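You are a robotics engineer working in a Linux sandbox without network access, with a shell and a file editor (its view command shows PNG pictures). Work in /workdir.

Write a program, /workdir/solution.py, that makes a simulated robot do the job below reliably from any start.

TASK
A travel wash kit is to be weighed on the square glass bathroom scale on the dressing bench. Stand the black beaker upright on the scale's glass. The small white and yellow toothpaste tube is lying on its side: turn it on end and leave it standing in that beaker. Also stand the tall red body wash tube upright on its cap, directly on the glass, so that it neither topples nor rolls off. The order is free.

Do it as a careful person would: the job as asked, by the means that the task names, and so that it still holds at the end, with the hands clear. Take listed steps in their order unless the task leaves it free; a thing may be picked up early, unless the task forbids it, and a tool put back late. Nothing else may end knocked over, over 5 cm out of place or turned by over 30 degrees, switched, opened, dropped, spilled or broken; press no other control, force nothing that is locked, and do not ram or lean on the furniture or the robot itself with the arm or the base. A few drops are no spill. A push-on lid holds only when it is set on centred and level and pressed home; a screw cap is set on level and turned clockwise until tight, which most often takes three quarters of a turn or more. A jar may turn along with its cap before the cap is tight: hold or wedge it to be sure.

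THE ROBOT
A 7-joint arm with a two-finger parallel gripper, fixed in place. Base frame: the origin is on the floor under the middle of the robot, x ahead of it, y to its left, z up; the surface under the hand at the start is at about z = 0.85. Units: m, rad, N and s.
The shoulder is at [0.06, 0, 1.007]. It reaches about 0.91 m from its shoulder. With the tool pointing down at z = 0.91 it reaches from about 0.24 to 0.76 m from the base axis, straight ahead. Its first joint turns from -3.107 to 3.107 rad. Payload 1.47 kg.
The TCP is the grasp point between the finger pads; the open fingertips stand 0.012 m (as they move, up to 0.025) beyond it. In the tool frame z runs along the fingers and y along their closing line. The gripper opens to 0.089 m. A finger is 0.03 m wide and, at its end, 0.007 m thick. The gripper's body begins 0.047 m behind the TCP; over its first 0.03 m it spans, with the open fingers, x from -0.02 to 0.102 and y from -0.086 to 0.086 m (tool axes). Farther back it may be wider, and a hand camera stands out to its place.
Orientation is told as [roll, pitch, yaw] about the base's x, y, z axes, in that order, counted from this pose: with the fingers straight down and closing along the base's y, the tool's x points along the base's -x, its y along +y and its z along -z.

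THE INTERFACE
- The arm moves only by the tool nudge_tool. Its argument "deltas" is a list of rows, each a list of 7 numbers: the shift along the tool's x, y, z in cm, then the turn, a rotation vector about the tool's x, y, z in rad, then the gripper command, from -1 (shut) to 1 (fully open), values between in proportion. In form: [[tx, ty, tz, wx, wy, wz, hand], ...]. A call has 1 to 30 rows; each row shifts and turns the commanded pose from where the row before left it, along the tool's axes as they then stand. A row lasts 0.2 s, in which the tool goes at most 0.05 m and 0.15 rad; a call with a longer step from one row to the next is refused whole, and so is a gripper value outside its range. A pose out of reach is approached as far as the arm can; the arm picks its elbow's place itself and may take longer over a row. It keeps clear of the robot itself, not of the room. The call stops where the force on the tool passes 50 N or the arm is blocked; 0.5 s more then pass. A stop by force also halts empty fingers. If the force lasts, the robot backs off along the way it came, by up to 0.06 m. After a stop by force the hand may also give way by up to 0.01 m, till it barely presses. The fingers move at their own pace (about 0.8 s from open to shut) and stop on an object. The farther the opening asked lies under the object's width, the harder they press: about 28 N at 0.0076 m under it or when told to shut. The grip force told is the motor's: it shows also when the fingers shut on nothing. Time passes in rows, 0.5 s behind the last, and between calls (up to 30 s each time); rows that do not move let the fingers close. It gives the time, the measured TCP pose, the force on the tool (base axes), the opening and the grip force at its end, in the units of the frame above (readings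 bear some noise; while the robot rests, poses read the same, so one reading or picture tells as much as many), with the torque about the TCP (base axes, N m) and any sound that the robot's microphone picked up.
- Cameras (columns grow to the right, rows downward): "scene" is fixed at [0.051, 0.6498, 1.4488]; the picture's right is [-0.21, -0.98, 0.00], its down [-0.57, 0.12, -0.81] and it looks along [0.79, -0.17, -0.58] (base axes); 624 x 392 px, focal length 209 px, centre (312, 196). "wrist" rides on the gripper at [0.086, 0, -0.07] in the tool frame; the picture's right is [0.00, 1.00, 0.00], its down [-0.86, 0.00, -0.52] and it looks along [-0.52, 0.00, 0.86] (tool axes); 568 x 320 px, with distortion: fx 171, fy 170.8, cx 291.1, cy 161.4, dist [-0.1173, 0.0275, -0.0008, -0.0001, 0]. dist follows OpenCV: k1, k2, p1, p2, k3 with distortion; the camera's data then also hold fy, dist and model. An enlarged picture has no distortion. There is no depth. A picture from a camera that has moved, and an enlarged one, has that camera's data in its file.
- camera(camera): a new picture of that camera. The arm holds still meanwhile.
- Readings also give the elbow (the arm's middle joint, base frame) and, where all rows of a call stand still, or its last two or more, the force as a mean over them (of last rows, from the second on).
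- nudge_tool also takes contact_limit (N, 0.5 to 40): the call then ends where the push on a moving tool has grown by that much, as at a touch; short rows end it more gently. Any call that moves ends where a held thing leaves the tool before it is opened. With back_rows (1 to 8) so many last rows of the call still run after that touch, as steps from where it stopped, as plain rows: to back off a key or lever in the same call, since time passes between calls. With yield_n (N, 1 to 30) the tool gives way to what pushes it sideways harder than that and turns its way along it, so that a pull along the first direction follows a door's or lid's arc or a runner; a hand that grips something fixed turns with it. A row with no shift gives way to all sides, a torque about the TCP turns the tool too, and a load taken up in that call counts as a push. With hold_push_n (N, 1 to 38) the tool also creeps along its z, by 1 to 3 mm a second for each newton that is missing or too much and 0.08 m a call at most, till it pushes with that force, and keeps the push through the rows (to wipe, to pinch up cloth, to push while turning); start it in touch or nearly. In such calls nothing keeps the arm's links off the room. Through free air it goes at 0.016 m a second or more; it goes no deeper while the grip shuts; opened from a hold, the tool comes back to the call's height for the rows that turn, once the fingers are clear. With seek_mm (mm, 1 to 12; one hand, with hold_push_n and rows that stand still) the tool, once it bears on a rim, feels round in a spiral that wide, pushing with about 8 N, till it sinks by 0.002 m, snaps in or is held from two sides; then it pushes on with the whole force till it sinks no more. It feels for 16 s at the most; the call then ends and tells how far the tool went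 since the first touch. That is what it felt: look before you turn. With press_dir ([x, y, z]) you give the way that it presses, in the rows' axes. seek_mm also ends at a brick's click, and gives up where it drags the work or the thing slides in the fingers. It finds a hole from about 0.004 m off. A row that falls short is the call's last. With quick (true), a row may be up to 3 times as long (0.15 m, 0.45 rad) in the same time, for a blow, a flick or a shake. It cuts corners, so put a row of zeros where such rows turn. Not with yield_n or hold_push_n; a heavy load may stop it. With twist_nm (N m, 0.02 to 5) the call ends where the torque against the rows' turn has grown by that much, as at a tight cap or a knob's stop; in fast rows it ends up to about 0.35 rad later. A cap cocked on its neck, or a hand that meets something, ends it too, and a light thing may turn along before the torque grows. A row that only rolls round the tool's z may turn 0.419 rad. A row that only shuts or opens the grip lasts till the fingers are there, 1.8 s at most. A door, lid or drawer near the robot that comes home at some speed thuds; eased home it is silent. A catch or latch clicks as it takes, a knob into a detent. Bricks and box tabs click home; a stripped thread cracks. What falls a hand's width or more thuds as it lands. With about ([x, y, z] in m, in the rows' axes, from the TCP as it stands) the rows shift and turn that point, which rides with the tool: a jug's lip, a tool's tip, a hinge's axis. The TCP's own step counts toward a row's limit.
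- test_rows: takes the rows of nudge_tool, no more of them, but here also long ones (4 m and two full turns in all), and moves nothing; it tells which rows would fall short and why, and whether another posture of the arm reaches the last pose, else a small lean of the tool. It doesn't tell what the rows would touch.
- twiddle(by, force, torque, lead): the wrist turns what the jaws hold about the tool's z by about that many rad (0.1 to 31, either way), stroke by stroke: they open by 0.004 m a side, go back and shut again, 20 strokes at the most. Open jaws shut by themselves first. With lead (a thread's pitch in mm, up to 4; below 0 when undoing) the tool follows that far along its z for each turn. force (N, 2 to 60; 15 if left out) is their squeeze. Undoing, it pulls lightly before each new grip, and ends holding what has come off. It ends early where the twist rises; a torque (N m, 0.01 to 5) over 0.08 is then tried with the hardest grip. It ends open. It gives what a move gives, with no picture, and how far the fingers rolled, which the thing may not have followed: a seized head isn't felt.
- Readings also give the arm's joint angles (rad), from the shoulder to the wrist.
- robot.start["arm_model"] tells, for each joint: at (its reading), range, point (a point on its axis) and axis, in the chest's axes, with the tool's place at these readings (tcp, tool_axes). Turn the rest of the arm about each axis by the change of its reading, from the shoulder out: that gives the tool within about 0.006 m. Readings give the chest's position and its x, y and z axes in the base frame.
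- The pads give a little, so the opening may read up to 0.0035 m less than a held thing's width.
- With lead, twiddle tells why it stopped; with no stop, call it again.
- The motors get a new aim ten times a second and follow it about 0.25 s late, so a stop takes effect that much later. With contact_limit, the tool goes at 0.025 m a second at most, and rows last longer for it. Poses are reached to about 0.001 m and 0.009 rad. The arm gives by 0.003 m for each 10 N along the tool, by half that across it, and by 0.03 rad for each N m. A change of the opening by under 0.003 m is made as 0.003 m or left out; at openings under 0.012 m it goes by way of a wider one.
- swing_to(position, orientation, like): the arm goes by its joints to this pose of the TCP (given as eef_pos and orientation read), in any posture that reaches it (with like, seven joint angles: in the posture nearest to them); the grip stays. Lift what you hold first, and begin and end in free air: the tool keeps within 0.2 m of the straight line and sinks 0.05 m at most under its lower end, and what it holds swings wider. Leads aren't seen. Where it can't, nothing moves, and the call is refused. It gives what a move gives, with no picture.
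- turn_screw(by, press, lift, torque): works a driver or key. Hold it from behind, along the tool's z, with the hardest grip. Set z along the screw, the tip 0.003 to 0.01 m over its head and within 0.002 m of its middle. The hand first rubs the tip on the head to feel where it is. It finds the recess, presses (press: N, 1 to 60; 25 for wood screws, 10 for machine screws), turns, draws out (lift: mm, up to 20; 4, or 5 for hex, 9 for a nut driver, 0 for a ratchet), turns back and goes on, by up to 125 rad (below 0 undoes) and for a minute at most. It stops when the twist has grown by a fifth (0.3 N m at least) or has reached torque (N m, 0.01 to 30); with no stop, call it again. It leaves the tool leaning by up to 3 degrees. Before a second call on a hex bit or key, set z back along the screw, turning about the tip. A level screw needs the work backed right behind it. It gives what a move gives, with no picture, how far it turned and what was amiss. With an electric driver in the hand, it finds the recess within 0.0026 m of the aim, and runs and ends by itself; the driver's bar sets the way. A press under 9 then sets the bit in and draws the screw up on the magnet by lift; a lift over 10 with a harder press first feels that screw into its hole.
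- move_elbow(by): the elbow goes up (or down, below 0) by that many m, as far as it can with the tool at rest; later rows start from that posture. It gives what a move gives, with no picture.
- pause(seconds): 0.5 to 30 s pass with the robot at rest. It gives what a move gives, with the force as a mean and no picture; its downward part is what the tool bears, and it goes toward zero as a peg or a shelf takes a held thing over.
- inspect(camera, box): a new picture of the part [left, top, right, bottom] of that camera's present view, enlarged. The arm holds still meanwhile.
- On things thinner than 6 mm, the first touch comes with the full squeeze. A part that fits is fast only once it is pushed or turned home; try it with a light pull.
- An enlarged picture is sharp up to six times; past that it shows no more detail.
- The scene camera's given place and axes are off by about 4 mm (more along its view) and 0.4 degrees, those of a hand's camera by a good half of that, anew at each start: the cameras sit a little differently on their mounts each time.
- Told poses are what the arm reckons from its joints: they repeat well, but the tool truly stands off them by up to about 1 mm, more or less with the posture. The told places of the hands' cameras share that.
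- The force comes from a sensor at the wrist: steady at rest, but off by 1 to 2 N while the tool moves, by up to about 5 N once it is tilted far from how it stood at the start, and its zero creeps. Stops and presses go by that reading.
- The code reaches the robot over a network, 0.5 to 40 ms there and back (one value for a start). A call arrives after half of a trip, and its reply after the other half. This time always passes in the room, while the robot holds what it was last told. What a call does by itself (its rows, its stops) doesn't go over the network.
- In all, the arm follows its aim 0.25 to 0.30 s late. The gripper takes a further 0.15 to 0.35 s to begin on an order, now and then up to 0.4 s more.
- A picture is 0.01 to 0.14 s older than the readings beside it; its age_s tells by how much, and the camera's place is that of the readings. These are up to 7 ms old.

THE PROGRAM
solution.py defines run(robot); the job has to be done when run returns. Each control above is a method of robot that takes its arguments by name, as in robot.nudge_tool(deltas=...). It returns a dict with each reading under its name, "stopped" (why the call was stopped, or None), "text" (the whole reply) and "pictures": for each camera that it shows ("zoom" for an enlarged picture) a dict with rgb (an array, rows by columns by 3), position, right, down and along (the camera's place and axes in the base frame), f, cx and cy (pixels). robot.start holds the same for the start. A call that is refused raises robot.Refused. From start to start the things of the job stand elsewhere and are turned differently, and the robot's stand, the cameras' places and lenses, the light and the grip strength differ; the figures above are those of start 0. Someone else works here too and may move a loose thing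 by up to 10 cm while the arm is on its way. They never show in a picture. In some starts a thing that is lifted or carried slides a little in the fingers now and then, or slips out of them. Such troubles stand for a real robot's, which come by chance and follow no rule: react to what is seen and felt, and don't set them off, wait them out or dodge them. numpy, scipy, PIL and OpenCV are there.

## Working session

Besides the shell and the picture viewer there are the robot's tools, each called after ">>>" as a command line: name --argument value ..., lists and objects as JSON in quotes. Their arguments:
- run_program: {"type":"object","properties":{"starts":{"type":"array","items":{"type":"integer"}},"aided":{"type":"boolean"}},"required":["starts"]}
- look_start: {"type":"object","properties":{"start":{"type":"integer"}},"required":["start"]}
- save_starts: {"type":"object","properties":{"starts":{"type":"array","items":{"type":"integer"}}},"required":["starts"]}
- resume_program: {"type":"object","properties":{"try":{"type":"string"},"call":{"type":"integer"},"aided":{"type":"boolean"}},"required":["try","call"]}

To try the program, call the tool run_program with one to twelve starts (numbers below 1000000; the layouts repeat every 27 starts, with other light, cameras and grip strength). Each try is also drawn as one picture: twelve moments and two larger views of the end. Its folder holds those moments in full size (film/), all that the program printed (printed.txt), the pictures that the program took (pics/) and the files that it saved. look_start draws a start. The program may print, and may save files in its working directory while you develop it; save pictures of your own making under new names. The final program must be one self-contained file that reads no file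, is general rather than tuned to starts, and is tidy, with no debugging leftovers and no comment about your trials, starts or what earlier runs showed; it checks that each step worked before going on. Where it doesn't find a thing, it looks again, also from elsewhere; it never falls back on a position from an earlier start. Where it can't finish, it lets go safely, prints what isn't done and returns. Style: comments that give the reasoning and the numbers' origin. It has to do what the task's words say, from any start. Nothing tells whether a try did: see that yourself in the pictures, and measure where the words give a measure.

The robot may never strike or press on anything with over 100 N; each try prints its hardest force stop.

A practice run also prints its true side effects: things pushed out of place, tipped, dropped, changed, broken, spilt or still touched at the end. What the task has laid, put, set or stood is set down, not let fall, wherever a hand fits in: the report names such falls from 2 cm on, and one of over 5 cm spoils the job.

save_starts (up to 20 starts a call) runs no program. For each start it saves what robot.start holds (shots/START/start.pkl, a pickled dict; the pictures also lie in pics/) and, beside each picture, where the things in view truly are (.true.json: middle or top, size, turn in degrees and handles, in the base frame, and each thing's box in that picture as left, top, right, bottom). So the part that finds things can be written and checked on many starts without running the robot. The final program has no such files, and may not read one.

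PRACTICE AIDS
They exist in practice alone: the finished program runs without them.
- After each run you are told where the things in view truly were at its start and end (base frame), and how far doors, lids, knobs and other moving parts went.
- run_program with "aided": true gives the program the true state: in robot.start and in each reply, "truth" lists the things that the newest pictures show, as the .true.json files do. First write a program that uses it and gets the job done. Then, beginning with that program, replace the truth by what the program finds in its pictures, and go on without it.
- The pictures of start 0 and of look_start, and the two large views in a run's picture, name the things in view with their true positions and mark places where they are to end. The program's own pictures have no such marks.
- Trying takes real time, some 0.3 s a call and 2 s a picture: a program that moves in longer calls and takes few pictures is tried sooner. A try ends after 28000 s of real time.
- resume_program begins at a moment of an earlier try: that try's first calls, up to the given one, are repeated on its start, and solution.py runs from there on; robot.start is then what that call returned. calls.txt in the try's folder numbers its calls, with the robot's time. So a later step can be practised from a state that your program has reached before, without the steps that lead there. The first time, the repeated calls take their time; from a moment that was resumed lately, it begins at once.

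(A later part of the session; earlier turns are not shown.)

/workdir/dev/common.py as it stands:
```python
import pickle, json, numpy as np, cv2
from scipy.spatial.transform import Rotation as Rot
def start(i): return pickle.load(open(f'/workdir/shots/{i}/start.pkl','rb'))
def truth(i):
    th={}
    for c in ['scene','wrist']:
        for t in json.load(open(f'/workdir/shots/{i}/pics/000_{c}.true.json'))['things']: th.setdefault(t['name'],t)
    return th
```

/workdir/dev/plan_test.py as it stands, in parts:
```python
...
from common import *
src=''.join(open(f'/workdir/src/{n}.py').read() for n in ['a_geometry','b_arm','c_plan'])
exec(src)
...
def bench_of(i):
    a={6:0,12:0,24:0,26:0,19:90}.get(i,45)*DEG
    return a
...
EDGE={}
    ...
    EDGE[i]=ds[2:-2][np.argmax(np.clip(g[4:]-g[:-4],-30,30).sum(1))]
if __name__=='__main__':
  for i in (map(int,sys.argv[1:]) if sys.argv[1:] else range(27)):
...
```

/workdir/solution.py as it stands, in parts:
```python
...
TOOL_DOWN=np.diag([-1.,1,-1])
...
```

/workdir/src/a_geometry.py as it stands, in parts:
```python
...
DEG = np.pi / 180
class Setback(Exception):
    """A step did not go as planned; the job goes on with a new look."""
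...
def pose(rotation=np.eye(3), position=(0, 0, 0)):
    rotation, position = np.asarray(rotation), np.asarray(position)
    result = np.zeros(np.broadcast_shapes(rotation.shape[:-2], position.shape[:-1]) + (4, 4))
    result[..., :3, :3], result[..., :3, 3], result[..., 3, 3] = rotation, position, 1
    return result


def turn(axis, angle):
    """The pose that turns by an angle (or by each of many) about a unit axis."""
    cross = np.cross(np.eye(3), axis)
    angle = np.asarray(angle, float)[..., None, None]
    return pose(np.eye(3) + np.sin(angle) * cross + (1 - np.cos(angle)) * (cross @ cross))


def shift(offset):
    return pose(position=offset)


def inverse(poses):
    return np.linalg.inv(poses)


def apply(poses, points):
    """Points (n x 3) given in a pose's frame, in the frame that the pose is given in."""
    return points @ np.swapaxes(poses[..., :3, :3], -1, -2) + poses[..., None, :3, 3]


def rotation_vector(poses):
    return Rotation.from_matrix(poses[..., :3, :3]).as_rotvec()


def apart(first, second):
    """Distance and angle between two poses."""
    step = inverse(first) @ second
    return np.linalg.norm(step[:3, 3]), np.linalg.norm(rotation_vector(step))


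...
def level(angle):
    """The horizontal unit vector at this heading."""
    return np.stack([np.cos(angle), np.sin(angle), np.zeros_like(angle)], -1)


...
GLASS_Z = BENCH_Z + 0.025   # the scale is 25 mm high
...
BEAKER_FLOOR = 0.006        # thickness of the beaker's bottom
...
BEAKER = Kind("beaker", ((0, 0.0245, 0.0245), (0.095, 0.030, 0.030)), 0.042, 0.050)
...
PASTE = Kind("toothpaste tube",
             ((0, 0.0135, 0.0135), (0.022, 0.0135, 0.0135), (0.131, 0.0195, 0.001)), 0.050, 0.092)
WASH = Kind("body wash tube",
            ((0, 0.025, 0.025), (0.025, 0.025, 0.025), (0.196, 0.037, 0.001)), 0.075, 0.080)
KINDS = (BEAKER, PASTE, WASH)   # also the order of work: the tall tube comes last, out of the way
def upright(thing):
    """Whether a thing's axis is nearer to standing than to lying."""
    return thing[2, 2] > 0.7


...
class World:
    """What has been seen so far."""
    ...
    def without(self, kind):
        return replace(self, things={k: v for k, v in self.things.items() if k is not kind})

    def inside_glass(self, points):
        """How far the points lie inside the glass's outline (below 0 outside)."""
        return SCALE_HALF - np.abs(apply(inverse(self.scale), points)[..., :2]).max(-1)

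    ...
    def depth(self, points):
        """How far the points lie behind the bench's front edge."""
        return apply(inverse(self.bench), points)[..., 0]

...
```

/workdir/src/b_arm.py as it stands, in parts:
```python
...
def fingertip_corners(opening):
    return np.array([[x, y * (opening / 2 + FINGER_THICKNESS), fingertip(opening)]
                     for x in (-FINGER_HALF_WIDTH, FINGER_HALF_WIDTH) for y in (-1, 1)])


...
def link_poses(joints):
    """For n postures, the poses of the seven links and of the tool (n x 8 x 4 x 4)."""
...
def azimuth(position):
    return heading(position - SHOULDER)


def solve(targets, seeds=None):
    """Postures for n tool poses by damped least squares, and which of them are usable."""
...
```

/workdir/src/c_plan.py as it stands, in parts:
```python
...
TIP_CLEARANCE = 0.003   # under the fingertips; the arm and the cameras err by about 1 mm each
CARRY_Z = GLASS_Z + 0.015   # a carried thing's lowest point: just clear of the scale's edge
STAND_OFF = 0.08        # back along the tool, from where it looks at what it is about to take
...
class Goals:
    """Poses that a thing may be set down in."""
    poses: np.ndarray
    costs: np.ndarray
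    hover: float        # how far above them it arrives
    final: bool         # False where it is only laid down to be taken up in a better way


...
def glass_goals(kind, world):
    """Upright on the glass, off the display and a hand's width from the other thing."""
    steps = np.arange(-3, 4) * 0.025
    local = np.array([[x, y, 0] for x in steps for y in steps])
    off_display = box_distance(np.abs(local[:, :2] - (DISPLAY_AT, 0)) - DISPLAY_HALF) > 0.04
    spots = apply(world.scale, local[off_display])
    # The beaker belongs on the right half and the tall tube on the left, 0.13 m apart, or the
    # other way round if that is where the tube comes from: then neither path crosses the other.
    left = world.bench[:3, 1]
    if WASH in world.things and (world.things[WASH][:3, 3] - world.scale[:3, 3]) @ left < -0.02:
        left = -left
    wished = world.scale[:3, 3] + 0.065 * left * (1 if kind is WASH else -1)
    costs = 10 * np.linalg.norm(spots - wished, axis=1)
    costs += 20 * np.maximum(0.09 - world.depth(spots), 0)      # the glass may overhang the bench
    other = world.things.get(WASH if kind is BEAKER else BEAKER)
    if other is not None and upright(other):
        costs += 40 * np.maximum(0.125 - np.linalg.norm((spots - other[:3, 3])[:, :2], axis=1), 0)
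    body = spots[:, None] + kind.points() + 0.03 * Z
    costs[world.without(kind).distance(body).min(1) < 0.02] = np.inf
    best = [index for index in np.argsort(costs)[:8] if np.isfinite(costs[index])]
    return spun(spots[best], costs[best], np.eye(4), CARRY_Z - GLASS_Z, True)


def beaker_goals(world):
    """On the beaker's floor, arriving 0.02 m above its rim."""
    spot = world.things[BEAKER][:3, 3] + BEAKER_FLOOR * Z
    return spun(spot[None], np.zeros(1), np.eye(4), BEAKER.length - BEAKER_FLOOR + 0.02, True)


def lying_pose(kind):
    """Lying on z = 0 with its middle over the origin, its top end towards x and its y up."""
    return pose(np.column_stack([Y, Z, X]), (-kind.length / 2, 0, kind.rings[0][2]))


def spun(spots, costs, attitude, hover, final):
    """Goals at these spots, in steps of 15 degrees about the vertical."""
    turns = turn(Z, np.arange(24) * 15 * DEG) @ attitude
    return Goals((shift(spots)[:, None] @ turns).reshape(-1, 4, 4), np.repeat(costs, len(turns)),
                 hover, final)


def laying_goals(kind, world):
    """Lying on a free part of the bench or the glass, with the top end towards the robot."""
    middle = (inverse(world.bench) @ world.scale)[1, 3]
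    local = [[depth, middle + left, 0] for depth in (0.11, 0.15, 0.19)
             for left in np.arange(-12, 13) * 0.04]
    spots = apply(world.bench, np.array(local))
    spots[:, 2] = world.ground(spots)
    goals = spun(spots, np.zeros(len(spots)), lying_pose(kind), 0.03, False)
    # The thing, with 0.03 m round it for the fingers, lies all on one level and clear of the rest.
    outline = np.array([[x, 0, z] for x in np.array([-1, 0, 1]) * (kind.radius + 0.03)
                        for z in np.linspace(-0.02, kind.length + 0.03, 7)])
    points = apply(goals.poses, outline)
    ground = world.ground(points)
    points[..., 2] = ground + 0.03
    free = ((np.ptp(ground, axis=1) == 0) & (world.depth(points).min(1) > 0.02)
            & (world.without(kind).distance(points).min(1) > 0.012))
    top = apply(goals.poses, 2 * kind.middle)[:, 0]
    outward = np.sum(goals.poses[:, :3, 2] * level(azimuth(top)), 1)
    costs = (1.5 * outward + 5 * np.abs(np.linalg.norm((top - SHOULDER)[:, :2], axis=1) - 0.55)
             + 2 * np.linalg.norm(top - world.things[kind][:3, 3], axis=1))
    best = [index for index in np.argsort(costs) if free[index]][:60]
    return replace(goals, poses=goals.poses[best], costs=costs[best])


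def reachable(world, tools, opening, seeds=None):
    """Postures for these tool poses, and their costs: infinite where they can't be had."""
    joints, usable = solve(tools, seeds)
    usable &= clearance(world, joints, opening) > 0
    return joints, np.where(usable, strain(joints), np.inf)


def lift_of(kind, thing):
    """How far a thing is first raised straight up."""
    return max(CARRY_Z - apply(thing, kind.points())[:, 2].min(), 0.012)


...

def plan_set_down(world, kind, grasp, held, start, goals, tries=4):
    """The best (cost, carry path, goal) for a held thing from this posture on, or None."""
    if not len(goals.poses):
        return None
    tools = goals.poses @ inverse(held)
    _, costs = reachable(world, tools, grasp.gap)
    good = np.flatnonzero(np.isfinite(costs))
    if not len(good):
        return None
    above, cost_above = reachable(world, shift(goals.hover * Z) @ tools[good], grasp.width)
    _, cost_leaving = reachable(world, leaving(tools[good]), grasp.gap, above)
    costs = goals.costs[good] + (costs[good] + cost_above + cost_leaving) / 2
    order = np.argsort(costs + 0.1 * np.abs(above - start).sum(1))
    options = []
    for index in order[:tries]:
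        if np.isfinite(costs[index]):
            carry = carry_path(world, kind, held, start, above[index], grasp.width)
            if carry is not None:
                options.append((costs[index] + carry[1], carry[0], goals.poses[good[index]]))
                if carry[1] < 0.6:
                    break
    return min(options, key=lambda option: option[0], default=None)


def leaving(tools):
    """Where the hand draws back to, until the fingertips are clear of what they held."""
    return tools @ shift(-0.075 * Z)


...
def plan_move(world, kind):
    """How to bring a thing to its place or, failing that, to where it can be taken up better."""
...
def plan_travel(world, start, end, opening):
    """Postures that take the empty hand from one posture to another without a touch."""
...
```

```bash
cd /workdir; python3 - <<'EOF'
import re
s=open('src/c_plan.py').read()
s=s.replace('''    hover: float        # how far above them it arrives
''','''    hover: float        # how far above them it arrives
    rim: float          # the fingertips stay this far above the goal's lowest point
''')
s=s.replace("return spun(spots[best], costs[best], np.eye(4), CARRY_Z - GLASS_Z, True)",
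"return Goals(*spun(spots[best], costs[best], np.eye(4)), CARRY_Z - GLASS_Z, 0, True)")
s=s.replace("return spun(spot[None], np.zeros(1), np.eye(4), BEAKER.length - BEAKER_FLOOR + 0.02, True)",
"""rim = BEAKER.length - BEAKER_FLOOR
    return Goals(*spun(spot[None], np.zeros(1), np.eye(4)), rim + 0.02, rim, True)""")
s=s.replace('''def spun(spots, costs, attitude, hover, final):
    """Goals at these spots, in steps of 15 degrees about the vertical."""
    turns = turn(Z, np.arange(24) * 15 * DEG) @ attitude
    return Goals((shift(spots)[:, None] @ turns).reshape(-1, 4, 4), np.repeat(costs, len(turns)),
                 hover, final)
''','''def spun(spots, costs, attitude):
    """Poses at these spots, in steps of 15 degrees about the vertical, and their costs."""
    turns = turn(Z, np.arange(24) * 15 * DEG) @ attitude
    return (shift(spots)[:, None] @ turns).reshape(-1, 4, 4), np.repeat(costs, len(turns))
''')
a=s.index("    goals = spun(spots, np.zeros(len(spots)), lying_pose(kind)");b=s.index("def reachable")
s=s[:a]+'''    poses, _ = spun(spots, np.zeros(len(spots)), lying_pose(kind))
    # The thing, with 0.03 m round it for the fingers, lies all on one level and clear of the rest.
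    outline = np.array([[x, 0, z] for x in np.array([-1, 0, 1]) * (kind.radius + 0.03)
                        for z in np.linspace(-0.02, kind.length + 0.03, 7)])
    points = apply(poses, outline)
    ground = world.ground(points)
    points[..., 2] = ground + 0.03
    free = ((np.ptp(ground, axis=1) == 0) & (world.depth(points).min(1) > 0.02)
            & (world.without(kind).distance(points).min(1) > 0.012))
    # It is stood up most easily when it lies askew to the arm, its top end some 0.55 m out.
    top = apply(poses, 2 * kind.middle)[:, 0]
    outward = np.sum(poses[:, :3, 2] * level(azimuth(top)), 1)
    reach = np.linalg.norm((top - SHOULDER)[:, :2], axis=1)
    costs = (1.5 * np.abs(outward + 0.7) + 5 * np.abs(reach - 0.55)
             + 2 * np.linalg.norm(top - world.things[kind][:3, 3], axis=1))
    best = [index for index in np.argsort(costs) if free[index] and outward[index] < 0.3][:150]
    return Goals(poses[best], costs[best], 0.03, 0, False)


'''+s[b:]
s=s.replace('''    tools = goals.poses @ inverse(held)
    _, costs = reachable(world, tools, grasp.gap)
''','''    tools = setting_tools(kind, grasp, held, goals.poses, goals.rim)
    _, costs = reachable(world, tools, grasp.gap)
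''')
s=s.replace('''def plan_set_down(''','''def fingertip_room(kind, grasp, held, goal_poses, rim):
    """How far the tool may go on below where the thing should touch down."""
    corners = apply(goal_poses @ inverse(held), fingertip_corners(grasp.width))
    bottom = apply(goal_poses, kind.points())[..., 2].min(-1)
    return corners[..., 2].min(-1) - (bottom + rim + TIP_CLEARANCE)


def setting_tools(kind, grasp, held, goal_poses, rim):
    """The tool's poses for these goals, raised if the fingertips would come too low."""
    short = np.maximum(-fingertip_room(kind, grasp, held, goal_poses, rim), 0)
    return shift(short[..., None] * Z) @ goal_poses @ inverse(held)


def plan_set_down(''')
open('src/c_plan.py','w').write(s)
s=open('src/a_geometry.py').read()
s=s.replace("0.050, 0.092)","0.050, 0.094)")
open('src/a_geometry.py','w').write(s)
EOF
cat > src/d_view.py <<'EOF'
# --------------------------------------------------------------------------------------------
# Pictures
# --------------------------------------------------------------------------------------------

class View:
    """A picture from the hand's camera, with the hand's pose and opening at the time."""

    def __init__(self, picture, tool, opening):
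        self.rgb = np.asarray(picture["rgb"])
        self.size = np.array(self.rgb.shape[1::-1])
        self.position = np.asarray(picture["position"], float)
        self.axes = np.array([picture["right"], picture["down"], picture["along"]], float)
        self.focal = np.array([picture["f"], picture.get("fy", picture["f"])], float)
        self.centre = np.array([picture["cx"], picture["cy"]], float)
        self.distortion = np.array(picture.get("dist", np.zeros(5)), float)
        self.tool, self.opening = tool, opening

    def project(self, points):
        """Pixels of these points; what lies behind or far beside the camera lands well outside."""
        local = (points - self.position) @ self.axes.T
        flat = local[..., :2] / np.maximum(local[..., 2:], 1e-3)
        flat = flat * np.minimum(1, 4 / (np.linalg.norm(flat, axis=-1, keepdims=True) + 1e-9))
        k1, k2, p1, p2, k3 = self.distortion
        x, y = flat[..., 0], flat[..., 1]
        r2 = x * x + y * y
        radial = 1 + r2 * (k1 + r2 * (k2 + r2 * k3))
        bent = np.stack([x * radial + 2 * p1 * x * y + p2 * (r2 + 2 * x * x),
                         y * radial + p1 * (r2 + 2 * y * y) + 2 * p2 * x * y], -1)
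        return bent * self.focal + self.centre

    def on_level(self, pixels, height):
        """Where the rays through these pixels meet a level plane (far away if they don't)."""
        matrix = np.array([[self.focal[0], 0, self.centre[0]], [0, self.focal[1], self.centre[1]], [0, 0, 1]])
        flat = cv2.undistortPointsIter(np.asarray(pixels, float).reshape(-1, 1, 2), matrix, self.distortion,
                                       None, None, (cv2.TERM_CRITERIA_COUNT, 25, 0))[:, 0]
        rays = np.column_stack([flat, np.ones(len(flat))]) @ self.axes
        return self.position + rays * ((self.position[2] - height) / np.maximum(-rays[:, 2:], 1e-3))

    def contains(self, pixels, border=1):
        return ((pixels >= border) & (pixels <= self.size - 1 - border)).all(-1)

    def box_round(self, points, margin):
        """The part of the picture that shows these points with a margin (m), or None."""
        corners = np.array([[x, y, z] for x in (-1, 1) for y in (-1, 1) for z in (-1, 1)]) * margin * 0.75
        pixels = self.project((points[:, None] + corners).reshape(-1, 3))
        middle = (pixels.min(0) + pixels.max(0)) / 2
        half = np.maximum(np.ptp(pixels, axis=0) / 2, self.size / 12)   # six times at the most
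        low, high = np.maximum(middle - half, 0), np.minimum(middle + half, self.size)
        return [int(v) for v in (*low, *high)] if (high - low > 20).all() else None


EOF
cat > src/f_hand.py <<'EOF'
# --------------------------------------------------------------------------------------------
# Driving the robot
# --------------------------------------------------------------------------------------------

SHUT = 0.0
# Metres a row (0.2 s): in free air, with a thing in the hand or close by, and feeling for a touch.
BRISK, GENTLE, CREEP = 0.03, 0.015, 0.0012


class Hand:
    """The robot's controls in terms of poses, and its latest readings."""

    def __init__(self, robot):
        self.robot = robot
        self.reading = robot.start
        self.asked_opening = FULL_OPENING
        self.lens = View(robot.start["pictures"]["wrist"], self.tool, self.opening)

    @property
    def tool(self):
        rotation = Rotation.from_euler("xyz", self.reading["orientation"]).as_matrix()
        return pose(rotation, self.reading["eef_pos"]) @ TOOL_DOWN

    @property
    def joints(self):
        return np.array(self.reading["joint angles"], float)

    @property
    def opening(self):
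        return float(self.reading["opening"])

    def rows(self, rows, **limits):
        """Runs rows of six numbers at the present grip; gives the reason if they were stopped."""
        grip = float(np.clip(2 * self.asked_opening / FULL_OPENING - 1, -1, 1))
        for first in range(0, len(rows), 30):
            deltas = [[*map(float, row), grip] for row in rows[first:first + 30]]
            self.reading = self.robot.nudge_tool(deltas=deltas, **limits)
            if self.reading["stopped"]:
                return self.reading["stopped"]
        return None

    def set_opening(self, opening):
        if abs(opening - self.asked_opening) > 0.002:
            self.asked_opening = opening
            self.rows(np.zeros((1, 6)))

    def glide(self, path, pace, **limits):
        """Moves the tool through these poses in straight lines; gives the reason of a stop."""
        rows, here = [], self.tool
        for target in path:
            distance, angle = apart(here, target)
            count = int(max(distance / pace, angle / (0.02 + 4 * pace))) + 1
            spin = rotation_vector(inverse(here) @ target) / count
            advance = (target[:3, 3] - here[:3, 3]) / count
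            for _ in range(count):
                rows.append([*(100 * here[:3, :3].T @ advance), *spin])
                here = shift(advance) @ here @ pose(Rotation.from_rotvec(spin).as_matrix())
        return self.rows(rows, **limits)

    def swing(self, joints):
        """Goes to a posture, in legs short enough for the arm to keep to the checked line."""
        start = self.joints
        legs = int((np.abs(joints - start) / (0.8, 0.6, 0.8, 0.9, 1.2, 1.2, 2.5)).max()) + 1
        for stop in np.linspace(start, joints, legs + 1)[1:]:
            tool = link_poses(stop[None])[0, 7]
            orientation = Rotation.from_matrix((tool @ TOOL_DOWN)[:3, :3]).as_euler("xyz")
            try:
                self.reading = self.robot.swing_to(position=tool[:3, 3].tolist(),
                                                   orientation=orientation.tolist(), like=stop.tolist())
            except self.robot.Refused as refusal:
                raise Setback(f"the arm refused a swing: {refusal}") from refusal
            if self.reading["stopped"]:
                raise Setback(f"a swing was stopped: {self.reading['stopped']}")

    def look(self):
        picture = self.robot.camera(camera="wrist")["pictures"]["wrist"]
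        self.lens = View(picture, self.tool, self.opening)
        return self.lens

    def look_closely(self, points, margin):
        """An enlarged picture of these points, or None if they are out of view."""
        # The camera rides on the tool, so its last picture tells where they will appear.
        box = self.lens.box_round(apply(self.lens.tool @ inverse(self.tool), points), margin)
        if box is None:
            return None
        picture = self.robot.inspect(camera="wrist", box=box)["pictures"]["zoom"]
        return View(picture, self.tool, self.opening)


EOF
cat > src/g_job.py <<'EOF'
# --------------------------------------------------------------------------------------------
# The job
# --------------------------------------------------------------------------------------------

ROUNDS = 14         # three moves if all goes well; the rest is for setbacks
TOUCH = 4.0         # N; the force reading wanders by up to 2 N while the tool moves


def lookout(direction, reach=0.45, height=1.27, lean=15 * DEG):
    """A posture from which the camera sees the working space over some 90 degrees."""
    position = SHOULDER * (1, 1, 0) + reach * level(direction) + height * Z
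    tool = shift(position) @ turn(Z, direction + np.pi) @ turn(Y, lean) @ TOOL_DOWN
    return solve(tool[None])[0][0]


class Job:
    def __init__(self, robot):
        self.hand = Hand(robot)
        self.world = World()
        self.eyes = Eyes(self.hand, self.world)

    def travel(self, joints):
        route = plan_travel(self.world, self.hand.joints, joints, self.hand.opening)
        for stop in route[1:]:
            self.hand.swing(stop)

    def glide(self, target, pace, **limits):
        stopped = self.hand.glide([target], pace, **limits)
        if stopped:
            raise Setback(stopped)

    # ---- looking ----

    def survey(self):
        self.hand.set_opening(FULL_OPENING)
        if self.world.scale is None:
            for direction in (-0.6, 0.3, 1.2):
                self.travel(lookout(direction))
                self.eyes.search()
        else:
            self.travel(lookout(azimuth(self.world.scale[:3, 3])))
            self.eyes.search()

    def is_done(self, kind):
        thing = self.world.things.get(kind)
        if thing is None or not upright(thing):
            return False
        if kind is PASTE:
            beaker = self.world.things.get(BEAKER)
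            return beaker is not None and np.linalg.norm((thing - beaker)[:2, 3]) < 0.03
        return self.world.inside_glass(thing[None, :3, 3])[0] > 0.04

    # ---- moving one thing ----

    def close_in(self, kind):
        """Brings the open fingers round a thing, following it if it has been moved."""
        for _ in range(4):
            plan = plan_move(self.world, kind)
            expected = self.world.things[kind]
            self.hand.set_opening(plan.grasp.gap)
            self.travel(plan.start)
            thing = self.eyes.track(kind)
            distance, angle = apart(expected, thing)
            if distance > 0.012 or angle > 10 * DEG:
                continue
            tool = thing @ plan.grasp.tool
            stand_off = tool @ shift(-STAND_OFF * Z)
            self.glide(stand_off, GENTLE)
            stopped = self.hand.glide([tool], 0.005, contact_limit=TOUCH + 2)
            if not stopped and self.eyes.still_there(kind):
                return plan
            print(f"The {kind.name} is not between the fingers; looking again.")
            self.glide(stand_off, GENTLE)
            self.eyes.track(kind)
        raise Setback(f"could not get the fingers round the {kind.name}")

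    def check_hold(self, kind, grasp, stopped=None):
        """Raises a setback if the thing has left the fingers or the move was stopped."""
        if self.hand.opening < max(grasp.width - 0.016, 0.003):
            raise Setback(f"the {kind.name} is not in the fingers")
        if stopped:
            raise Setback(f"carrying the {kind.name}: {stopped}")

    def move(self, kind):
        plan = self.close_in(kind)
        grasp, goals = plan.grasp, plan.goals
        thing = self.world.things.pop(kind)
        self.hand.set_opening(SHUT)
        self.check_hold(kind, grasp)
        stopped = self.hand.glide([shift(lift_of(kind, thing) * Z) @ self.hand.tool], 0.008)
        self.check_hold(kind, grasp, stopped)
        held = self.eyes.in_hand(kind, inverse(grasp.tool))
        option = plan_set_down(self.world, kind, grasp, held, self.hand.joints, goals, tries=12)
        if option is None:
            raise Setback(f"no clear way on with the {kind.name}")
        _, path, goal = option
        self.check_hold(kind, grasp, self.hand.glide(path[1:], GENTLE))
        held = self.eyes.in_hand(kind, held)
        if kind is PASTE and goals.final:
            goal = pose(goal[:3, :3], self.eyes.track(BEAKER)[:3, 3] + BEAKER_FLOOR * Z)
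        tool = setting_tools(kind, grasp, held, goal, goals.rim)
        room = max(fingertip_room(kind, grasp, held, goal, goals.rim), 0)
        self.check_hold(kind, grasp, self.hand.glide([shift(goals.hover * Z) @ tool], GENTLE))
        stopped = self.hand.glide([shift(0.007 * Z) @ tool], 0.005, contact_limit=TOUCH)
        if not stopped:
            stopped = self.hand.glide([shift(-min(room, 0.01) * Z) @ tool], CREEP, contact_limit=TOUCH)
        self.check_hold(kind, grasp)
        self.eyes.in_hand(kind, held)
        print(f"set down {kind.name}", round(self.hand.tool[2, 3] - tool[2, 3], 4), room, stopped)
        self.world.things[kind] = goal
        self.hand.set_opening(grasp.gap)
        self.glide(leaving(self.hand.tool), GENTLE)

    def run(self):
        for _ in range(ROUNDS):
            try:
                self.survey()
                left = [kind for kind in KINDS if not self.is_done(kind)]
                if not left:
                    print("Done.")
                    return
                self.move(left[0])
            except Setback as setback:
                print(f"Setback: {setback}.")
                self.hand.set_opening(FULL_OPENING)
                self.hand.glide([shift(0.08 * Z) @ self.hand.tool], GENTLE)


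def run(robot):
    Job(robot).run()
EOF
cat > dev/aided_eyes.py <<'EOF'
EDGES=__EDGES__
class Eyes:
    def __init__(s,hand,world): s.hand,s.world=hand,world
    def pose_of(s,kind):
        T=s.hand.robot.truth;t=T.get(kind.name)
        if t is None: return None
        c=np.array(t['centre']);y=t['yaw']*DEG
        if kind is PASTE:
            if t['tilt']>45:
                return shift([c[0],c[1],t['foot_top_z'][0]-.008])
            return shift([c[0]+.004*np.cos(y),c[1]+.004*np.sin(y),c[2]-.014])@turn(Z,y+np.pi)@lying_pose(kind)
        if t['tilt']>30: raise RuntimeError('toppled '+kind.name)
        return shift([c[0],c[1],t['foot_top_z'][0]-(.008 if kind is WASH else 0)])@turn(Z,y)
    def search(s):
        s.hand.robot.tag='survey'
        v=s.hand.look();w=s.world;T=s.hand.robot.truth
        b=T['bathroom scale'];w.scale=shift([*b['centre'][:2],GLASS_Z])@turn(Z,b['yaw']*DEG-np.pi/2)
        if w.bench is None:
            e=min(EDGES,key=lambda e:np.linalg.norm(np.array(e[0])-s.hand.robot.start['eef_pos']))
            w.bench=turn(Z,e[1])@shift([e[2],0,.85])
        for k in KINDS:
            p=s.pose_of(k)
            if p is None: continue
            w.things[k]=p
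            if v.contains(v.project(apply(p,k.middle)),25)[0]:
                s.hand.robot.tag='surveyzoom '+k.name
                s.hand.look_closely(apply(p,k.points()),.03)
    def track(s,k):
        s.hand.robot.tag='trackfull '+k.name;s.hand.look()
        s.hand.robot.tag='track '+k.name
        s.hand.look_closely(apply(s.world.things[k],k.points()),.025)
        p=s.pose_of(k)
        if k is BEAKER: p[:3,:3]=s.world.things[k][:3,:3]
        s.world.things[k]=p;return p
    def still_there(s,k):
        s.hand.robot.tag='between '+k.name
        s.hand.look_closely(apply(s.world.things[k],k.points()),.015)
        return np.linalg.norm(s.pose_of(k)[:3,3]-s.world.things[k][:3,3])<.008
    def in_hand(s,k,held):
        s.hand.robot.tag='held '+k.name
        s.hand.look_closely(apply(s.hand.tool@held,k.points()),.02)
        t=s.hand.robot.truth[k.name]
        mid=k.middle+(0 if k is BEAKER else .004)*Z
        print('  held',k.name,'off(mm)',np.round(1000*(t['centre']-apply(s.hand.tool@held,mid)[0])),'tilt',t['tilt'],'op',s.hand.opening)
        return held
EOF
cat > dev/logger.py <<'EOF'


# ---- development only ----
import pickle as _pk, time as _time, traceback as _tb
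_run=run
class _Log:
    def __init__(s,r):
        s.r=r;s.start=r.start;s.Refused=r.Refused;s.log=[];s.truth={};s.tag='start';s.n=0
        s.note('start',{},r.start)
    def note(s,name,kw,rep):
        for t in rep.get('truth',[]) or []: s.truth[t['name']]=t
        d={k:v for k,v in rep.items() if k not in('text','pictures','truth')}
        d['pictures']={c:{k:(cv2.imencode('.png',v)[1] if k=='rgb' else v) for k,v in p.items()} for c,p in rep.get('pictures',{}).items()}
        d['truth']={t['name']:t for t in rep.get('truth',[]) or []}
        s.log.append((name,s.tag,kw,d))
        txt=rep.get('text','')
        for line in txt.split('\n'):
            if any(w in line for w in('leant','sound','heard','short','stopped')): print('   [%d %s t=%s] %s'%(s.n,name,rep.get('t'),line[:150]))
    def __getattr__(s,name):
        def call(**kw):
            s.n+=1
            rep=getattr(s.r,name)(**kw);s.note(name,kw,rep);return rep
        return call
def run(robot):
    np.set_printoptions(precision=3,suppress=True,linewidth=160)
    L=_Log(robot);t0=_time.time()
    try: _run(L)
    except Exception: print(_tb.format_exc()[-600:])
    _pk.dump(L.log,open('log.pkl','wb'))
    print('real %.0fs'%(_time.time()-t0))
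    print('\n'.join(['.'*100]*0))
EOF
cat > dev/build.py <<'EOF'
import sys,os
os.chdir('/workdir')
mode=sys.argv[1]
rd=lambda p:open(p).read()
parts=[rd(f'src/{n}.py') for n in['a_geometry','b_arm','c_plan','d_view']]
if mode=='aided':
    sys.path.insert(0,'dev');a=sys.argv;sys.argv=a[:1]
    import plan_test as P
    P.EDGE[21]=.294
    E=[(P.start(i)['eef_pos'],float(P.bench_of(i)),float(P.EDGE[i])) for i in range(27)]
    parts.append(rd('dev/aided_eyes.py').replace('__EDGES__',repr(E)))
else: parts.append(rd('src/e_vision.py'))
parts+=[rd('src/f_hand.py'),rd('src/g_job.py')]
if mode!='final': parts.append(rd('dev/logger.py'))
open('solution.py','w').write(''.join(parts))
compile(''.join(parts),'solution.py','exec')
EOF
cd dev; sed -i 's/^if __name__/EDGE[21]=.294\nif __name__/' plan_test.py; python3 plan_test.py 4 10 19 21 25 | sed 's/edge.*depths [^|]*//' | cut -c1-190; python3 build.py aided
```

```text
4 | beak lean 0 g0.0 s0.0 c0.3 | toot RELAY lean 15 g1.0 s0.2 c1.4 | toot lean 40 g0.3 s0.1 c0.6 | body lean 0 g0.0 s0.0 c0.8 2s
10 | beak lean 12 g0.2 s0.1 c0.4 | toot RELAY lean 30 g0.8 s0.4 c2.5 | toot lean 30 g0.5 s0.2 c0.7 | body lean 0 g0.0 s0.0 c0.3 2s
19 | beak lean 0 g0.0 s0.0 c0.3 | toot RELAY lean 15 g0.5 s0.2 c0.9 | toot lean 40 g0.3 s0.2 c0.6 | body lean 0 g0.0 s0.0 c0.8 2s
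21 | beak lean 0 g0.0 s0.0 c0.3 | toot RELAY lean 0 g0.3 s0.1 c0.7 | toot lean 40 g0.3 s0.3 c0.6 | body lean 0 g0.0 s0.0 c0.9 2s
25 | beak lean 12 g0.2 s0.0 c0.3 | toot RELAY lean 30 g0.8 s0.2 c3.2 | toot lean 40 g0.3 s0.5 c0.6 | body lean 0 g0.0 s0.0 c0.9 2s
```

>>> run_program --starts '[28,31,37,51]' --aided true

```text
start 28: the program ran to its end; ended at 260 s after 247 calls; force stops 0; side effects: none; picture: runs/005_start28/film.png
truly, at the start (base frame, m): beaker middle [0.682, -0.004, 0.898], turned 91.0 degrees; bathroom scale middle [0.491, 0.138, 0.862], turned -135.0 degrees; toothpaste tube middle [0.764, -0.207, 0.864], turned 40.0 degrees; body wash tube middle [0.297, 0.431, 0.952], turned 38.0 degrees
truly, at the end (base frame, m): beaker middle [0.545, 0.086, 0.923], turned 104.0 degrees; bathroom scale middle [0.491, 0.138, 0.862], turned -135.0 degrees; toothpaste tube middle [0.701, -0.15, 0.854], turned 8.0 degrees; body wash tube middle [0.297, 0.431, 0.952], turned 38.0 degrees; toothpaste flip cap middle [0.763, -0.141, 0.866], turned to 0.0 degrees (shut 0.0, open 130.0); press-on nail middle [0.861, 0.016, 0.867], turned -45.0 degrees; gel brush middle [0.914, -0.073, 0.855], turned -45.0 degrees; press-on nail middle [0.849, 0.028, 0.867], turned -45.0 degrees; press-on nail middle [0.838, 0.039, 0.867], turned -45.0 degrees; press-on nail middle [0.827, 0.05, 0.867], turned -45.0 degrees; press-on nail stand middle [0.838, 0.039, 0.858], turned -45.0 degrees; press-on nail middle [0.815, 0.062, 0.867], turned -45.0 degrees; soother middle [0.76, 0.112, 0.863], turned -65.0 degrees; nail gel pot middle [0.976, -0.021, 0.86], turned -45.0 degrees; nail gel pot lid middle [1.011, -0.071, 0.854], turned -135.0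 degrees; make-up mirror glass middle [1.092, -0.18, 1.035], turned to 0.0 degrees (shut 0.0, open 40.0)
truly, parts that move: body wash flip cap turns from 0 (shut) to 130 (open) degrees: -0 at the start, -0 to -0 on the way, -0 at the end; ultrasonic cleaner start button slides from 0 (shut) to 3 (open) mm: -0 at the start, -0 to -0 on the way, -0 at the end; ultrasonic cleaner lid turns from 0 (shut) to 95 (open) degrees: -0 at the start, -0 to -0 on the way, -0 at the end; toothpaste flip cap turns from 0 (shut) to 130 (open) degrees: 0 at the start, 0 to 0 on the way, 0 at the end; steriliser start button slides from 0 (shut) to 3 (open) mm: -0 at the start, -0 to -0 on the way, -0 at the end; nail lamp button slides from 0 (shut) to 3 (open) mm: -0 at the start, -0 to -0 on the way, -0 at the end; make-up mirror glass turns from 0 (shut) to 40 (open) degrees: 0 at the start, 0 to 0 on the way, 0 at the end
  held beaker off(mm) [ 1.  1. -1.] tilt 0 op 0.0607
  held beaker off(mm) [ 1.  1. -1.] tilt 1 op 0.0607
   [34 nudge_tool t=33.8] stopped in row 9: the force on the tool changed by as much as was asked; the commanded pose now lies on the row's line, as far along as the tool got
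  held beaker off(mm) [ 1.  1. -0.] tilt 1 op 0.0607
set down beaker 0.0007 0.049166939891444605 stopped in row 9: the force on the tool changed by as much as was asked; the commanded pose now lies on the row's line, as far along as the tool got
  held toothpaste tube off(mm) [0. 1. 0.] tilt 1 op 0.0367
   [54 nudge_tool t=58.0] stopped in row 15: the held thing left the tool; the commanded pose is now the measured one
Setback: the toothpaste tube is not in the fingers.
Setback: the toothpaste tube is not in the fingers.
Setback: the toothpaste tube is not in the fingers.
Setback: the toothpaste tube is not in the fingers.
Setback: the toothpaste tube is not in the fingers.
Setback: the toothpaste tube is not in the fingers.
Setback: the toothpaste tube is not in the fingers.
Setback: the toothpaste tube is not in the fingers.
Setback: the toothpaste tube is not in the fingers.
Setback: the toothpaste tube is not in the fingers.
Setback: the toothpaste tube is not in the fingers.
Setback: the toothpaste tube is not in the fingers.
Setback: the toothpaste tube is not in the fingers.
real 376s

start 31: the program ran to its end; ended at 140 s after 120 calls; force stops 0; side effects: none; picture: runs/005_start31/film.png
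truly, at the start (base frame, m): beaker middle [0.653, -0.117, 0.898], turned 69.0 degrees; bathroom scale middle [0.456, 0.173, 0.862], turned -135.0 degrees; toothpaste tube middle [0.818, -0.155, 0.864], turned 146.0 degrees; body wash tube middle [0.305, 0.371, 0.952], turned 156.0 degrees; body wash flip cap middle [0.305, 0.371, 0.853], turned to -0.0 degrees (shut 0.0, open 130.0); brooch middle [0.498, 0.368, 0.858], turned -135.0 degrees
truly, at the end (base frame, m): beaker middle [0.545, 0.155, 0.923], turned 104.0 degrees; bathroom scale middle [0.456, 0.173, 0.862], turned -135.0 degrees; toothpaste tube middle [0.544, 0.149, 0.947], turned 93.0 degrees; body wash tube middle [0.457, 0.277, 0.977], turned 135.0 degrees; body wash flip cap middle [0.457, 0.277, 0.878], turned to -0.0 degrees (shut 0.0, open 130.0)
truly, parts that move: body wash flip cap turns from 0 (shut) to 130 (open) degrees: -0 at the start, -0 to -0 on the way, -0 at the end; ultrasonic cleaner start button slides from 0 (shut) to 3 (open) mm: -0 at the start, -0 to -0 on the way, -0 at the end; steriliser start button slides from 0 (shut) to 3 (open) mm: -0 at the start, -0 to -0 on the way, -0 at the end; ultrasonic cleaner lid turns from 0 (shut) to 95 (open) degrees: -0 at the start, -0 to -0 on the way, -0 at the end; toothpaste flip cap turns from 0 (shut) to 130 (open) degrees: 0 at the start, 0 to 0 on the way, -0 at the end; make-up mirror glass turns from 0 (shut) to 40 (open) degrees: 0 at the start, 0 to 0 on the way, 0 at the end; make-up mirror button slides from 0 (shut) to 3 (open) mm: -0 at the start, -0 to -0 on the way, -0 at the end
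  held beaker off(mm) [0. 0. 0.] tilt 0 op 0.0609
  held beaker off(mm) [-0.  1.  1.] tilt 0 op 0.0609
   [34 nudge_tool t=37.0] stopped in row 11: the force on the tool changed by as much as was asked; the commanded pose now lies on the row's line, as far along as the tool got
  held beaker off(mm) [0. 0. 1.] tilt 0 op 0.0609
set down beaker -0.0007 0.049166939891444605 stopped in row 11: the force on the tool changed by as much as was asked; the commanded pose now lies on the row's line, as far along as the tool got
  held toothpaste tube off(mm) [-0.  0.  0.] tilt 1 op 0.0281
  held toothpaste tube off(mm) [-1.  0.  0.] tilt 0 op 0.0281
  held toothpaste tube off(mm) [-1. -0.  1.] tilt 0 op 0.0281
set down toothpaste tube 0.0002 0.0 None
  held toothpaste tube off(mm) [-0.  1. -1.] tilt 1 op 0.0367
  held toothpaste tube off(mm) [ 1. -0.  2.] tilt 89 op 0.0367
  held toothpaste tube off(mm) [ 0. -0.  1.] tilt 89 op 0.0364
set down toothpaste tube -0.0018 0.0020000000000000018 None
  held body wash tube off(mm) [ 2. -1.  0.] tilt 0 op 0.0216
  held body wash tube off(mm) [ 1. -2.  1.] tilt 1 op 0.0216
   [111 nudge_tool t=133.4] stopped in row 11: the force on the tool changed by as much as was asked; the commanded pose now lies on the row's line, as far along as the tool got
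  held body wash tube off(mm) [ 2. -2.  0.] tilt 0 op 0.0216
set down body wash tube -0.0003 0.13800071630898192 stopped in row 11: the force on the tool changed by as much as was asked; the commanded pose now lies on the row's line, as far along as the tool got
Done.
real 242s

start 37: the program ran to its end; ended at 140 s after 118 calls; force stops 0; side effects: none; picture: runs/005_start37/film.png
truly, at the start (base frame, m): beaker middle [0.751, -0.041, 0.898], turned -46.0 degrees; bathroom scale middle [0.481, 0.187, 0.862], turned 135.0 degrees; toothpaste tube middle [0.839, -0.228, 0.864], turned 145.0 degrees; body wash tube middle [0.22, 0.557, 0.952], turned 77.0 degrees; soaking beaker middle [0.445, 0.552, 0.893], turned -135.0 degrees; cleaning tablet middle [0.35, 0.555, 0.853], turned -135.0 degrees; bangle middle [0.5, 0.469, 0.86], turned -135.0 degrees; brooch middle [0.534, 0.404, 0.858], turned -135.0 degrees; body wash flip cap middle [0.22, 0.557, 0.853], turned to -0.0 degrees (shut 0.0, open 130.0); trinket dish middle [0.52, 0.449, 0.857], turned -45.0 degrees; cleaning tablet middle [0.333, 0.583, 0.853], turned -135.0 degrees; cleaning tablet middle [0.305, 0.6, 0.853], turned -135.0 degrees; signet ring middle [0.566, 0.431, 0.858], turned -135.0 degrees
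truly, at the end (base frame, m): beaker middle [0.534, 0.134, 0.923], turned -29.0 degrees; bathroom scale middle [0.481, 0.187, 0.862], turned 135.0 degrees; toothpaste tube middle [0.537, 0.127, 0.947], turned 105.0 degrees; body wash tube middle [0.428, 0.241, 0.977], turned 30.0 degrees; toothpaste flip cap middle [0.536, 0.132, 0.882], turned to -0.0 degrees (shut 0.0, open 130.0); body wash flip cap middle [0.428, 0.241, 0.878], turned to -0.0 degrees (shut 0.0, open 130.0)
truly, parts that move: body wash flip cap turns from 0 (shut) to 130 (open) degrees: -0 at the start, -0 to -0 on the way, -0 at the end; ultrasonic cleaner start button slides from 0 (shut) to 3 (open) mm: -0 at the start, -0 to -0 on the way, -0 at the end; ultrasonic cleaner lid turns from 0 (shut) to 95 (open) degrees: -0 at the start, -0 to -0 on the way, -0 at the end; steriliser start button slides from 0 (shut) to 3 (open) mm: -0 at the start, -0 to -0 on the way, -0 at the end; steriliser lid turns from 0 (shut) to 98 (open) degrees: -0 at the start, -0 to -0 on the way, -0 at the end; toothpaste flip cap turns from 0 (shut) to 130 (open) degrees: 0 at the start, 0 to 0 on the way, -0 at the end; teeth drawer slides from 0 (shut) to 380 (open) mm: 0 at the start, 0 to 0 on the way, 0 at the end; make-up mirror glass turns from 0 (shut) to 40 (open) degrees: 0 at the start, 0 to 0 on the way, 0 at the end
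  held beaker off(mm) [-0. -0.  0.] tilt 0 op 0.0603
  held beaker off(mm) [-0.  0. -0.] tilt 0 op 0.0603
   [31 nudge_tool t=33.1] stopped in row 11: the force on the tool changed by as much as was asked; the commanded pose now lies on the row's line, as far along as the tool got
  held beaker off(mm) [-1. -0.  1.] tilt 0 op 0.0603
set down beaker -0.0002 0.04899845716642015 stopped in row 11: the force on the tool changed by as much as was asked; the commanded pose now lies on the row's line, as far along as the tool got
  held toothpaste tube off(mm) [-1.  1.  2.] tilt 1 op 0.0296
  held toothpaste tube off(mm) [0. 1. 1.] tilt 1 op 0.0296
  held toothpaste tube off(mm) [0. 2. 2.] tilt 1 op 0.0296
set down toothpaste tube -0.0001 0.0 None
  held toothpaste tube off(mm) [ 0. -0.  1.] tilt 1 op 0.0371
  held toothpaste tube off(mm) [ 0. -1. -1.] tilt 89 op 0.0371
  held toothpaste tube off(mm) [-0.  0. -1.] tilt 89 op 0.0371
set down toothpaste tube -0.0016 0.0020000000000000018 None
  held body wash tube off(mm) [-0. -1. -1.] tilt 0 op 0.0209
  held body wash tube off(mm) [-1. -0. -1.] tilt 0 op 0.0209
   [109 nudge_tool t=134.3] stopped in row 9: the force on the tool changed by as much as was asked; the commanded pose now lies on the row's line, as far along as the tool got
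  held body wash tube off(mm) [-1. -0. -1.] tilt 0 op 0.0209
set down body wash tube 0.0011 0.13800071630898192 stopped in row 9: the force on the tool changed by as much as was asked; the commanded pose now lies on the row's line, as far along as the tool got
Done.
real 242s

start 51: the program ran to its end; ended at 193 s after 158 calls; force stops 0; side effects: none; picture: runs/005_start51/film.png
truly, at the start (base frame, m): beaker middle [0.344, -0.612, 0.898], turned 85.0 degrees; bathroom scale middle [0.343, -0.177, 0.862], turned -179.0 degrees; toothpaste tube middle [0.293, -0.404, 0.864], turned 148.0 degrees; body wash tube middle [0.295, 0.098, 0.952], turned -4.0 degrees; brooch middle [0.563, -0.092, 0.858], turned 180.0 degrees; trinket dish middle [0.585, -0.05, 0.857], turned -90.0 degrees; signet ring middle [0.605, -0.095, 0.858], turned 180.0 degrees; bangle middle [0.585, -0.022, 0.86], turned 180.0 degrees; comb middle [0.57, -0.265, 0.852], turned -92.0 degrees; body wash flip cap middle [0.295, 0.098, 0.853], turned to -0.0 degrees (shut 0.0, open 130.0); toothpaste flip cap middle [0.238, -0.37, 0.866], turned to 0.0 degrees (shut 0.0, open 130.0); soaking beaker middle [0.605, 0.075, 0.893], turned 180.0 degrees; toothbrush middle [0.625, -0.27, 0.857], turned -85.0 degrees
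truly, at the end (base frame, m): beaker middle [0.345, -0.252, 0.923], turned -148.0 degrees; bathroom scale middle [0.343, -0.177, 0.862], turned -179.0 degrees; toothpaste tube middle [0.342, -0.256, 0.947], turned 60.0 degrees; body wash tube middle [0.418, -0.101, 0.977], turned -45.0 degrees; body wash flip cap middle [0.418, -0.101, 0.878], turned to -0.0 degrees (shut 0.0, open 130.0); comb middle [0.57, -0.265, 0.852], turned -92.0 degrees
truly, parts that move: body wash flip cap turns from 0 (shut) to 130 (open) degrees: -0 at the start, -0 to -0 on the way, -0 at the end; toothpaste flip cap turns from 0 (shut) to 130 (open) degrees: 0 at the start, 0 to 0 on the way, -0 at the end; ultrasonic cleaner start button slides from 0 (shut) to 3 (open) mm: -0 at the start, -0 to -0 on the way, -0 at the end; roller heater lid turns from 0 (shut) to 88 (open) degrees: -0 at the start, -0 to -0 on the way, -0 at the end; roller heater switch turns from -10 (shut) to 10 (open) degrees: -10 at the start, -10 to -10 on the way, -10 at the end; wax warmer dial turns from -60 (shut) to 60 (open) degrees: -60 at the start, -60 to -60 on the way, -60 at the end; steriliser lid turns from 0 (shut) to 98 (open) degrees: -0 at the start, -0 to -0 on the way, -0 at the end; ultrasonic cleaner lid turns from 0 (shut) to 95 (open) degrees: -0 at the start, -0 to -0 on the way, -0 at the end
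  held beaker off(mm) [  0.  -1. -10.] tilt 0 op 0.0599
  held beaker off(mm) [  0.   1. -11.] tilt 0 op 0.0599
   [32 nudge_tool t=40.3] stopped in row 2: the force on the tool changed by as much as was asked; the commanded pose now lies on the row's line, as far along as the tool got
  held beaker off(mm) [  1.   0. -10.] tilt 0 op 0.0599
set down beaker 0.0108 0.04899845716642015 stopped in row 2: the force on the tool changed by as much as was asked; the commanded pose now lies on the row's line, as far along as the tool got
The toothpaste tube is not between the fingers; looking again.
Setback: the toothpaste tube is not in the fingers.
Setback: the toothpaste tube is not in the fingers.
  held toothpaste tube off(mm) [ 1. -0.  1.] tilt 1 op 0.0308
  held toothpaste tube off(mm) [-1.  0.  1.] tilt 0 op 0.0308
   [98 nudge_tool t=117.8] stopped in row 1: the held thing left the tool; the commanded pose is now the measured one
Setback: the toothpaste tube is not in the fingers.
  held toothpaste tube off(mm) [-2. -1. -0.] tilt 1 op 0.0367
  held toothpaste tube off(mm) [-0.  1.  1.] tilt 89 op 0.0367
  held toothpaste tube off(mm) [-0.  0.  1.] tilt 90 op 0.0367
set down toothpaste tube -0.0019 0.0020000000000000018 None
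  held body wash tube off(mm) [ 0. -0.  1.] tilt 0 op 0.0212
  held body wash tube off(mm) [ 0. -0. -0.] tilt 0 op 0.0212
   [149 nudge_tool t=186.7] stopped in row 10: the force on the tool changed by as much as was asked; the commanded pose now lies on the row's line, as far along as the tool got
  held body wash tube off(mm) [0. 0. 0.] tilt 0 op 0.0212
set down body wash tube -0.0002 0.13792611410109934 stopped in row 10: the force on the tool changed by as much as was asked; the commanded pose now lies on the row's line, as far along as the tool got
Done.
real 323s
```

```bash
cd /workdir; cat >> dev/common.py <<'EOF'
import glob
def load(run):
    if not run.startswith('/'): run=sorted(glob.glob(f'/workdir/runs/*{run}'))[-1]
    log=pickle.load(open(run+'/log.pkl','rb'))
    for n,t,kw,d in log:
        for p in d['pictures'].values(): p['rgb']=cv2.imdecode(p['rgb'],1)
    return log
def sheet(ims,cols,path,w=568,h=320,labels=None):
    out=[]
    for i,im in enumerate(ims):
        c=np.zeros((h,w,3),np.uint8);s=min(w/im.shape[1],h/im.shape[0])
        im=cv2.resize(im,(int(im.shape[1]*s),int(im.shape[0]*s)),interpolation=cv2.INTER_AREA)
        if im.ndim==2: im=np.dstack([im]*3)
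        c[:im.shape[0],:im.shape[1]]=im[:,:,::-1]
        if labels: cv2.putText(c,labels[i],(3,14),0,.45,(0,0,0),3);cv2.putText(c,labels[i],(3,14),0,.45,(0,255,255),1)
        out.append(c)
    while len(out)%cols: out.append(np.zeros((h,w,3),np.uint8))
    cv2.imwrite(path,np.vstack([np.hstack(out[r:r+cols]) for r in range(0,len(out),cols)]))
EOF
cd dev; python3 - <<'EOF'
from common import *
for r,rng in(('005_start28',range(40,75)),('005_start51',range(36,112))):
    L=load(r);last=None
    for i in rng:
        n,tag,kw,d=L[i];t=d['truth'].get('toothpaste tube')
        if t:
            s=(t['centre'],t['yaw'],t['tilt'],t['foot_top_z'])
            if s!=last: print(r,i,n,tag,d.get('t'),d.get('eef_pos'),d.get('opening'),s)
            last=s
L=load('005_start31')
sel=[(i,tag,d['pictures'].get('zoom',d['pictures'].get('wrist'))['rgb']) for i,(n,tag,kw,d) in enumerate(L) if n in('inspect',) and not tag.startswith('survey')]
sel=[(i,tag,d['pictures']['wrist']['rgb']) for i,(n,tag,kw,d) in enumerate(L) if n=='camera' and tag=='survey'][:3]+sel
sheet([s[2] for s in sel],5,'../v/a.png',400,225,[f'{s[0]} {s[1]}' for s in sel])
EOF
```

```text
005_start28 40 inspect surveyzoom beaker None None None ([0.764, -0.207, 0.864], 40.0, 1, [0.849, 0.879])
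005_start28 52 nudge_tool between toothpaste tube 54.4 [0.7242, -0.2407, 0.9214] 0.0367 ([0.764, -0.208, 0.904], 40.0, 1, [0.889, 0.919])
005_start28 53 inspect held toothpaste tube None None None ([0.764, -0.207, 0.904], 40.0, 1, [0.889, 0.919])
005_start28 54 nudge_tool held toothpaste tube 58.0 [0.6558, -0.1458, 0.9733] 0.0 ([0.701, -0.15, 0.854], 8.0, 169, [0.829, 0.88])
005_start28 55 nudge_tool held toothpaste tube 59.7 [0.6555, -0.1456, 0.9732] 0.0888 ([0.701, -0.15, 0.854], 8.0, 168, [0.828, 0.881])
005_start51 36 swing_to held beaker 46.7 [0.4416, -0.2381, 1.2697] 0.0887 ([0.293, -0.404, 0.864], 148.0, 1, [0.849, 0.879])
005_start51 47 nudge_tool track toothpaste tube 55.8 [0.3352, -0.4304, 0.8812] 0.0616 ([0.306, -0.48, 0.864], 138.0, 1, [0.849, 0.879])
005_start51 58 nudge_tool between toothpaste tube 65.1 [0.3461, -0.5062, 0.8866] 0.0 ([0.305, -0.48, 0.864], 137.0, 1, [0.849, 0.879])
005_start51 75 nudge_tool between toothpaste tube 84.6 [0.3449, -0.5077, 0.886] 0.0 ([0.304, -0.481, 0.864], 133.0, 1, [0.849, 0.879])
005_start51 92 nudge_tool between toothpaste tube 105.7 [0.2901, -0.4664, 0.9173] 0.0308 ([0.304, -0.481, 0.904], 133.0, 1, [0.888, 0.919])
005_start51 94 nudge_tool held toothpaste tube 112.3 [0.393, -0.4532, 0.9119] 0.0308 ([0.38, -0.468, 0.898], 50.0, 1, [0.883, 0.913])
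005_start51 95 nudge_tool held toothpaste tube 116.5 [0.4475, -0.4572, 0.9092] 0.0308 ([0.427, -0.457, 0.896], 0.0, 0, [0.881, 0.91])
005_start51 97 nudge_tool held toothpaste tube 117.2 [0.4474, -0.4574, 0.908] 0.0301 ([0.407, -0.479, 0.867], 7.0, 81, [0.842, 0.892])
005_start51 98 nudge_tool held toothpaste tube 117.8 [0.4475, -0.457, 0.9049] 0.0032 ([0.405, -0.444, 0.864], 14.0, 1, [0.849, 0.879])
```

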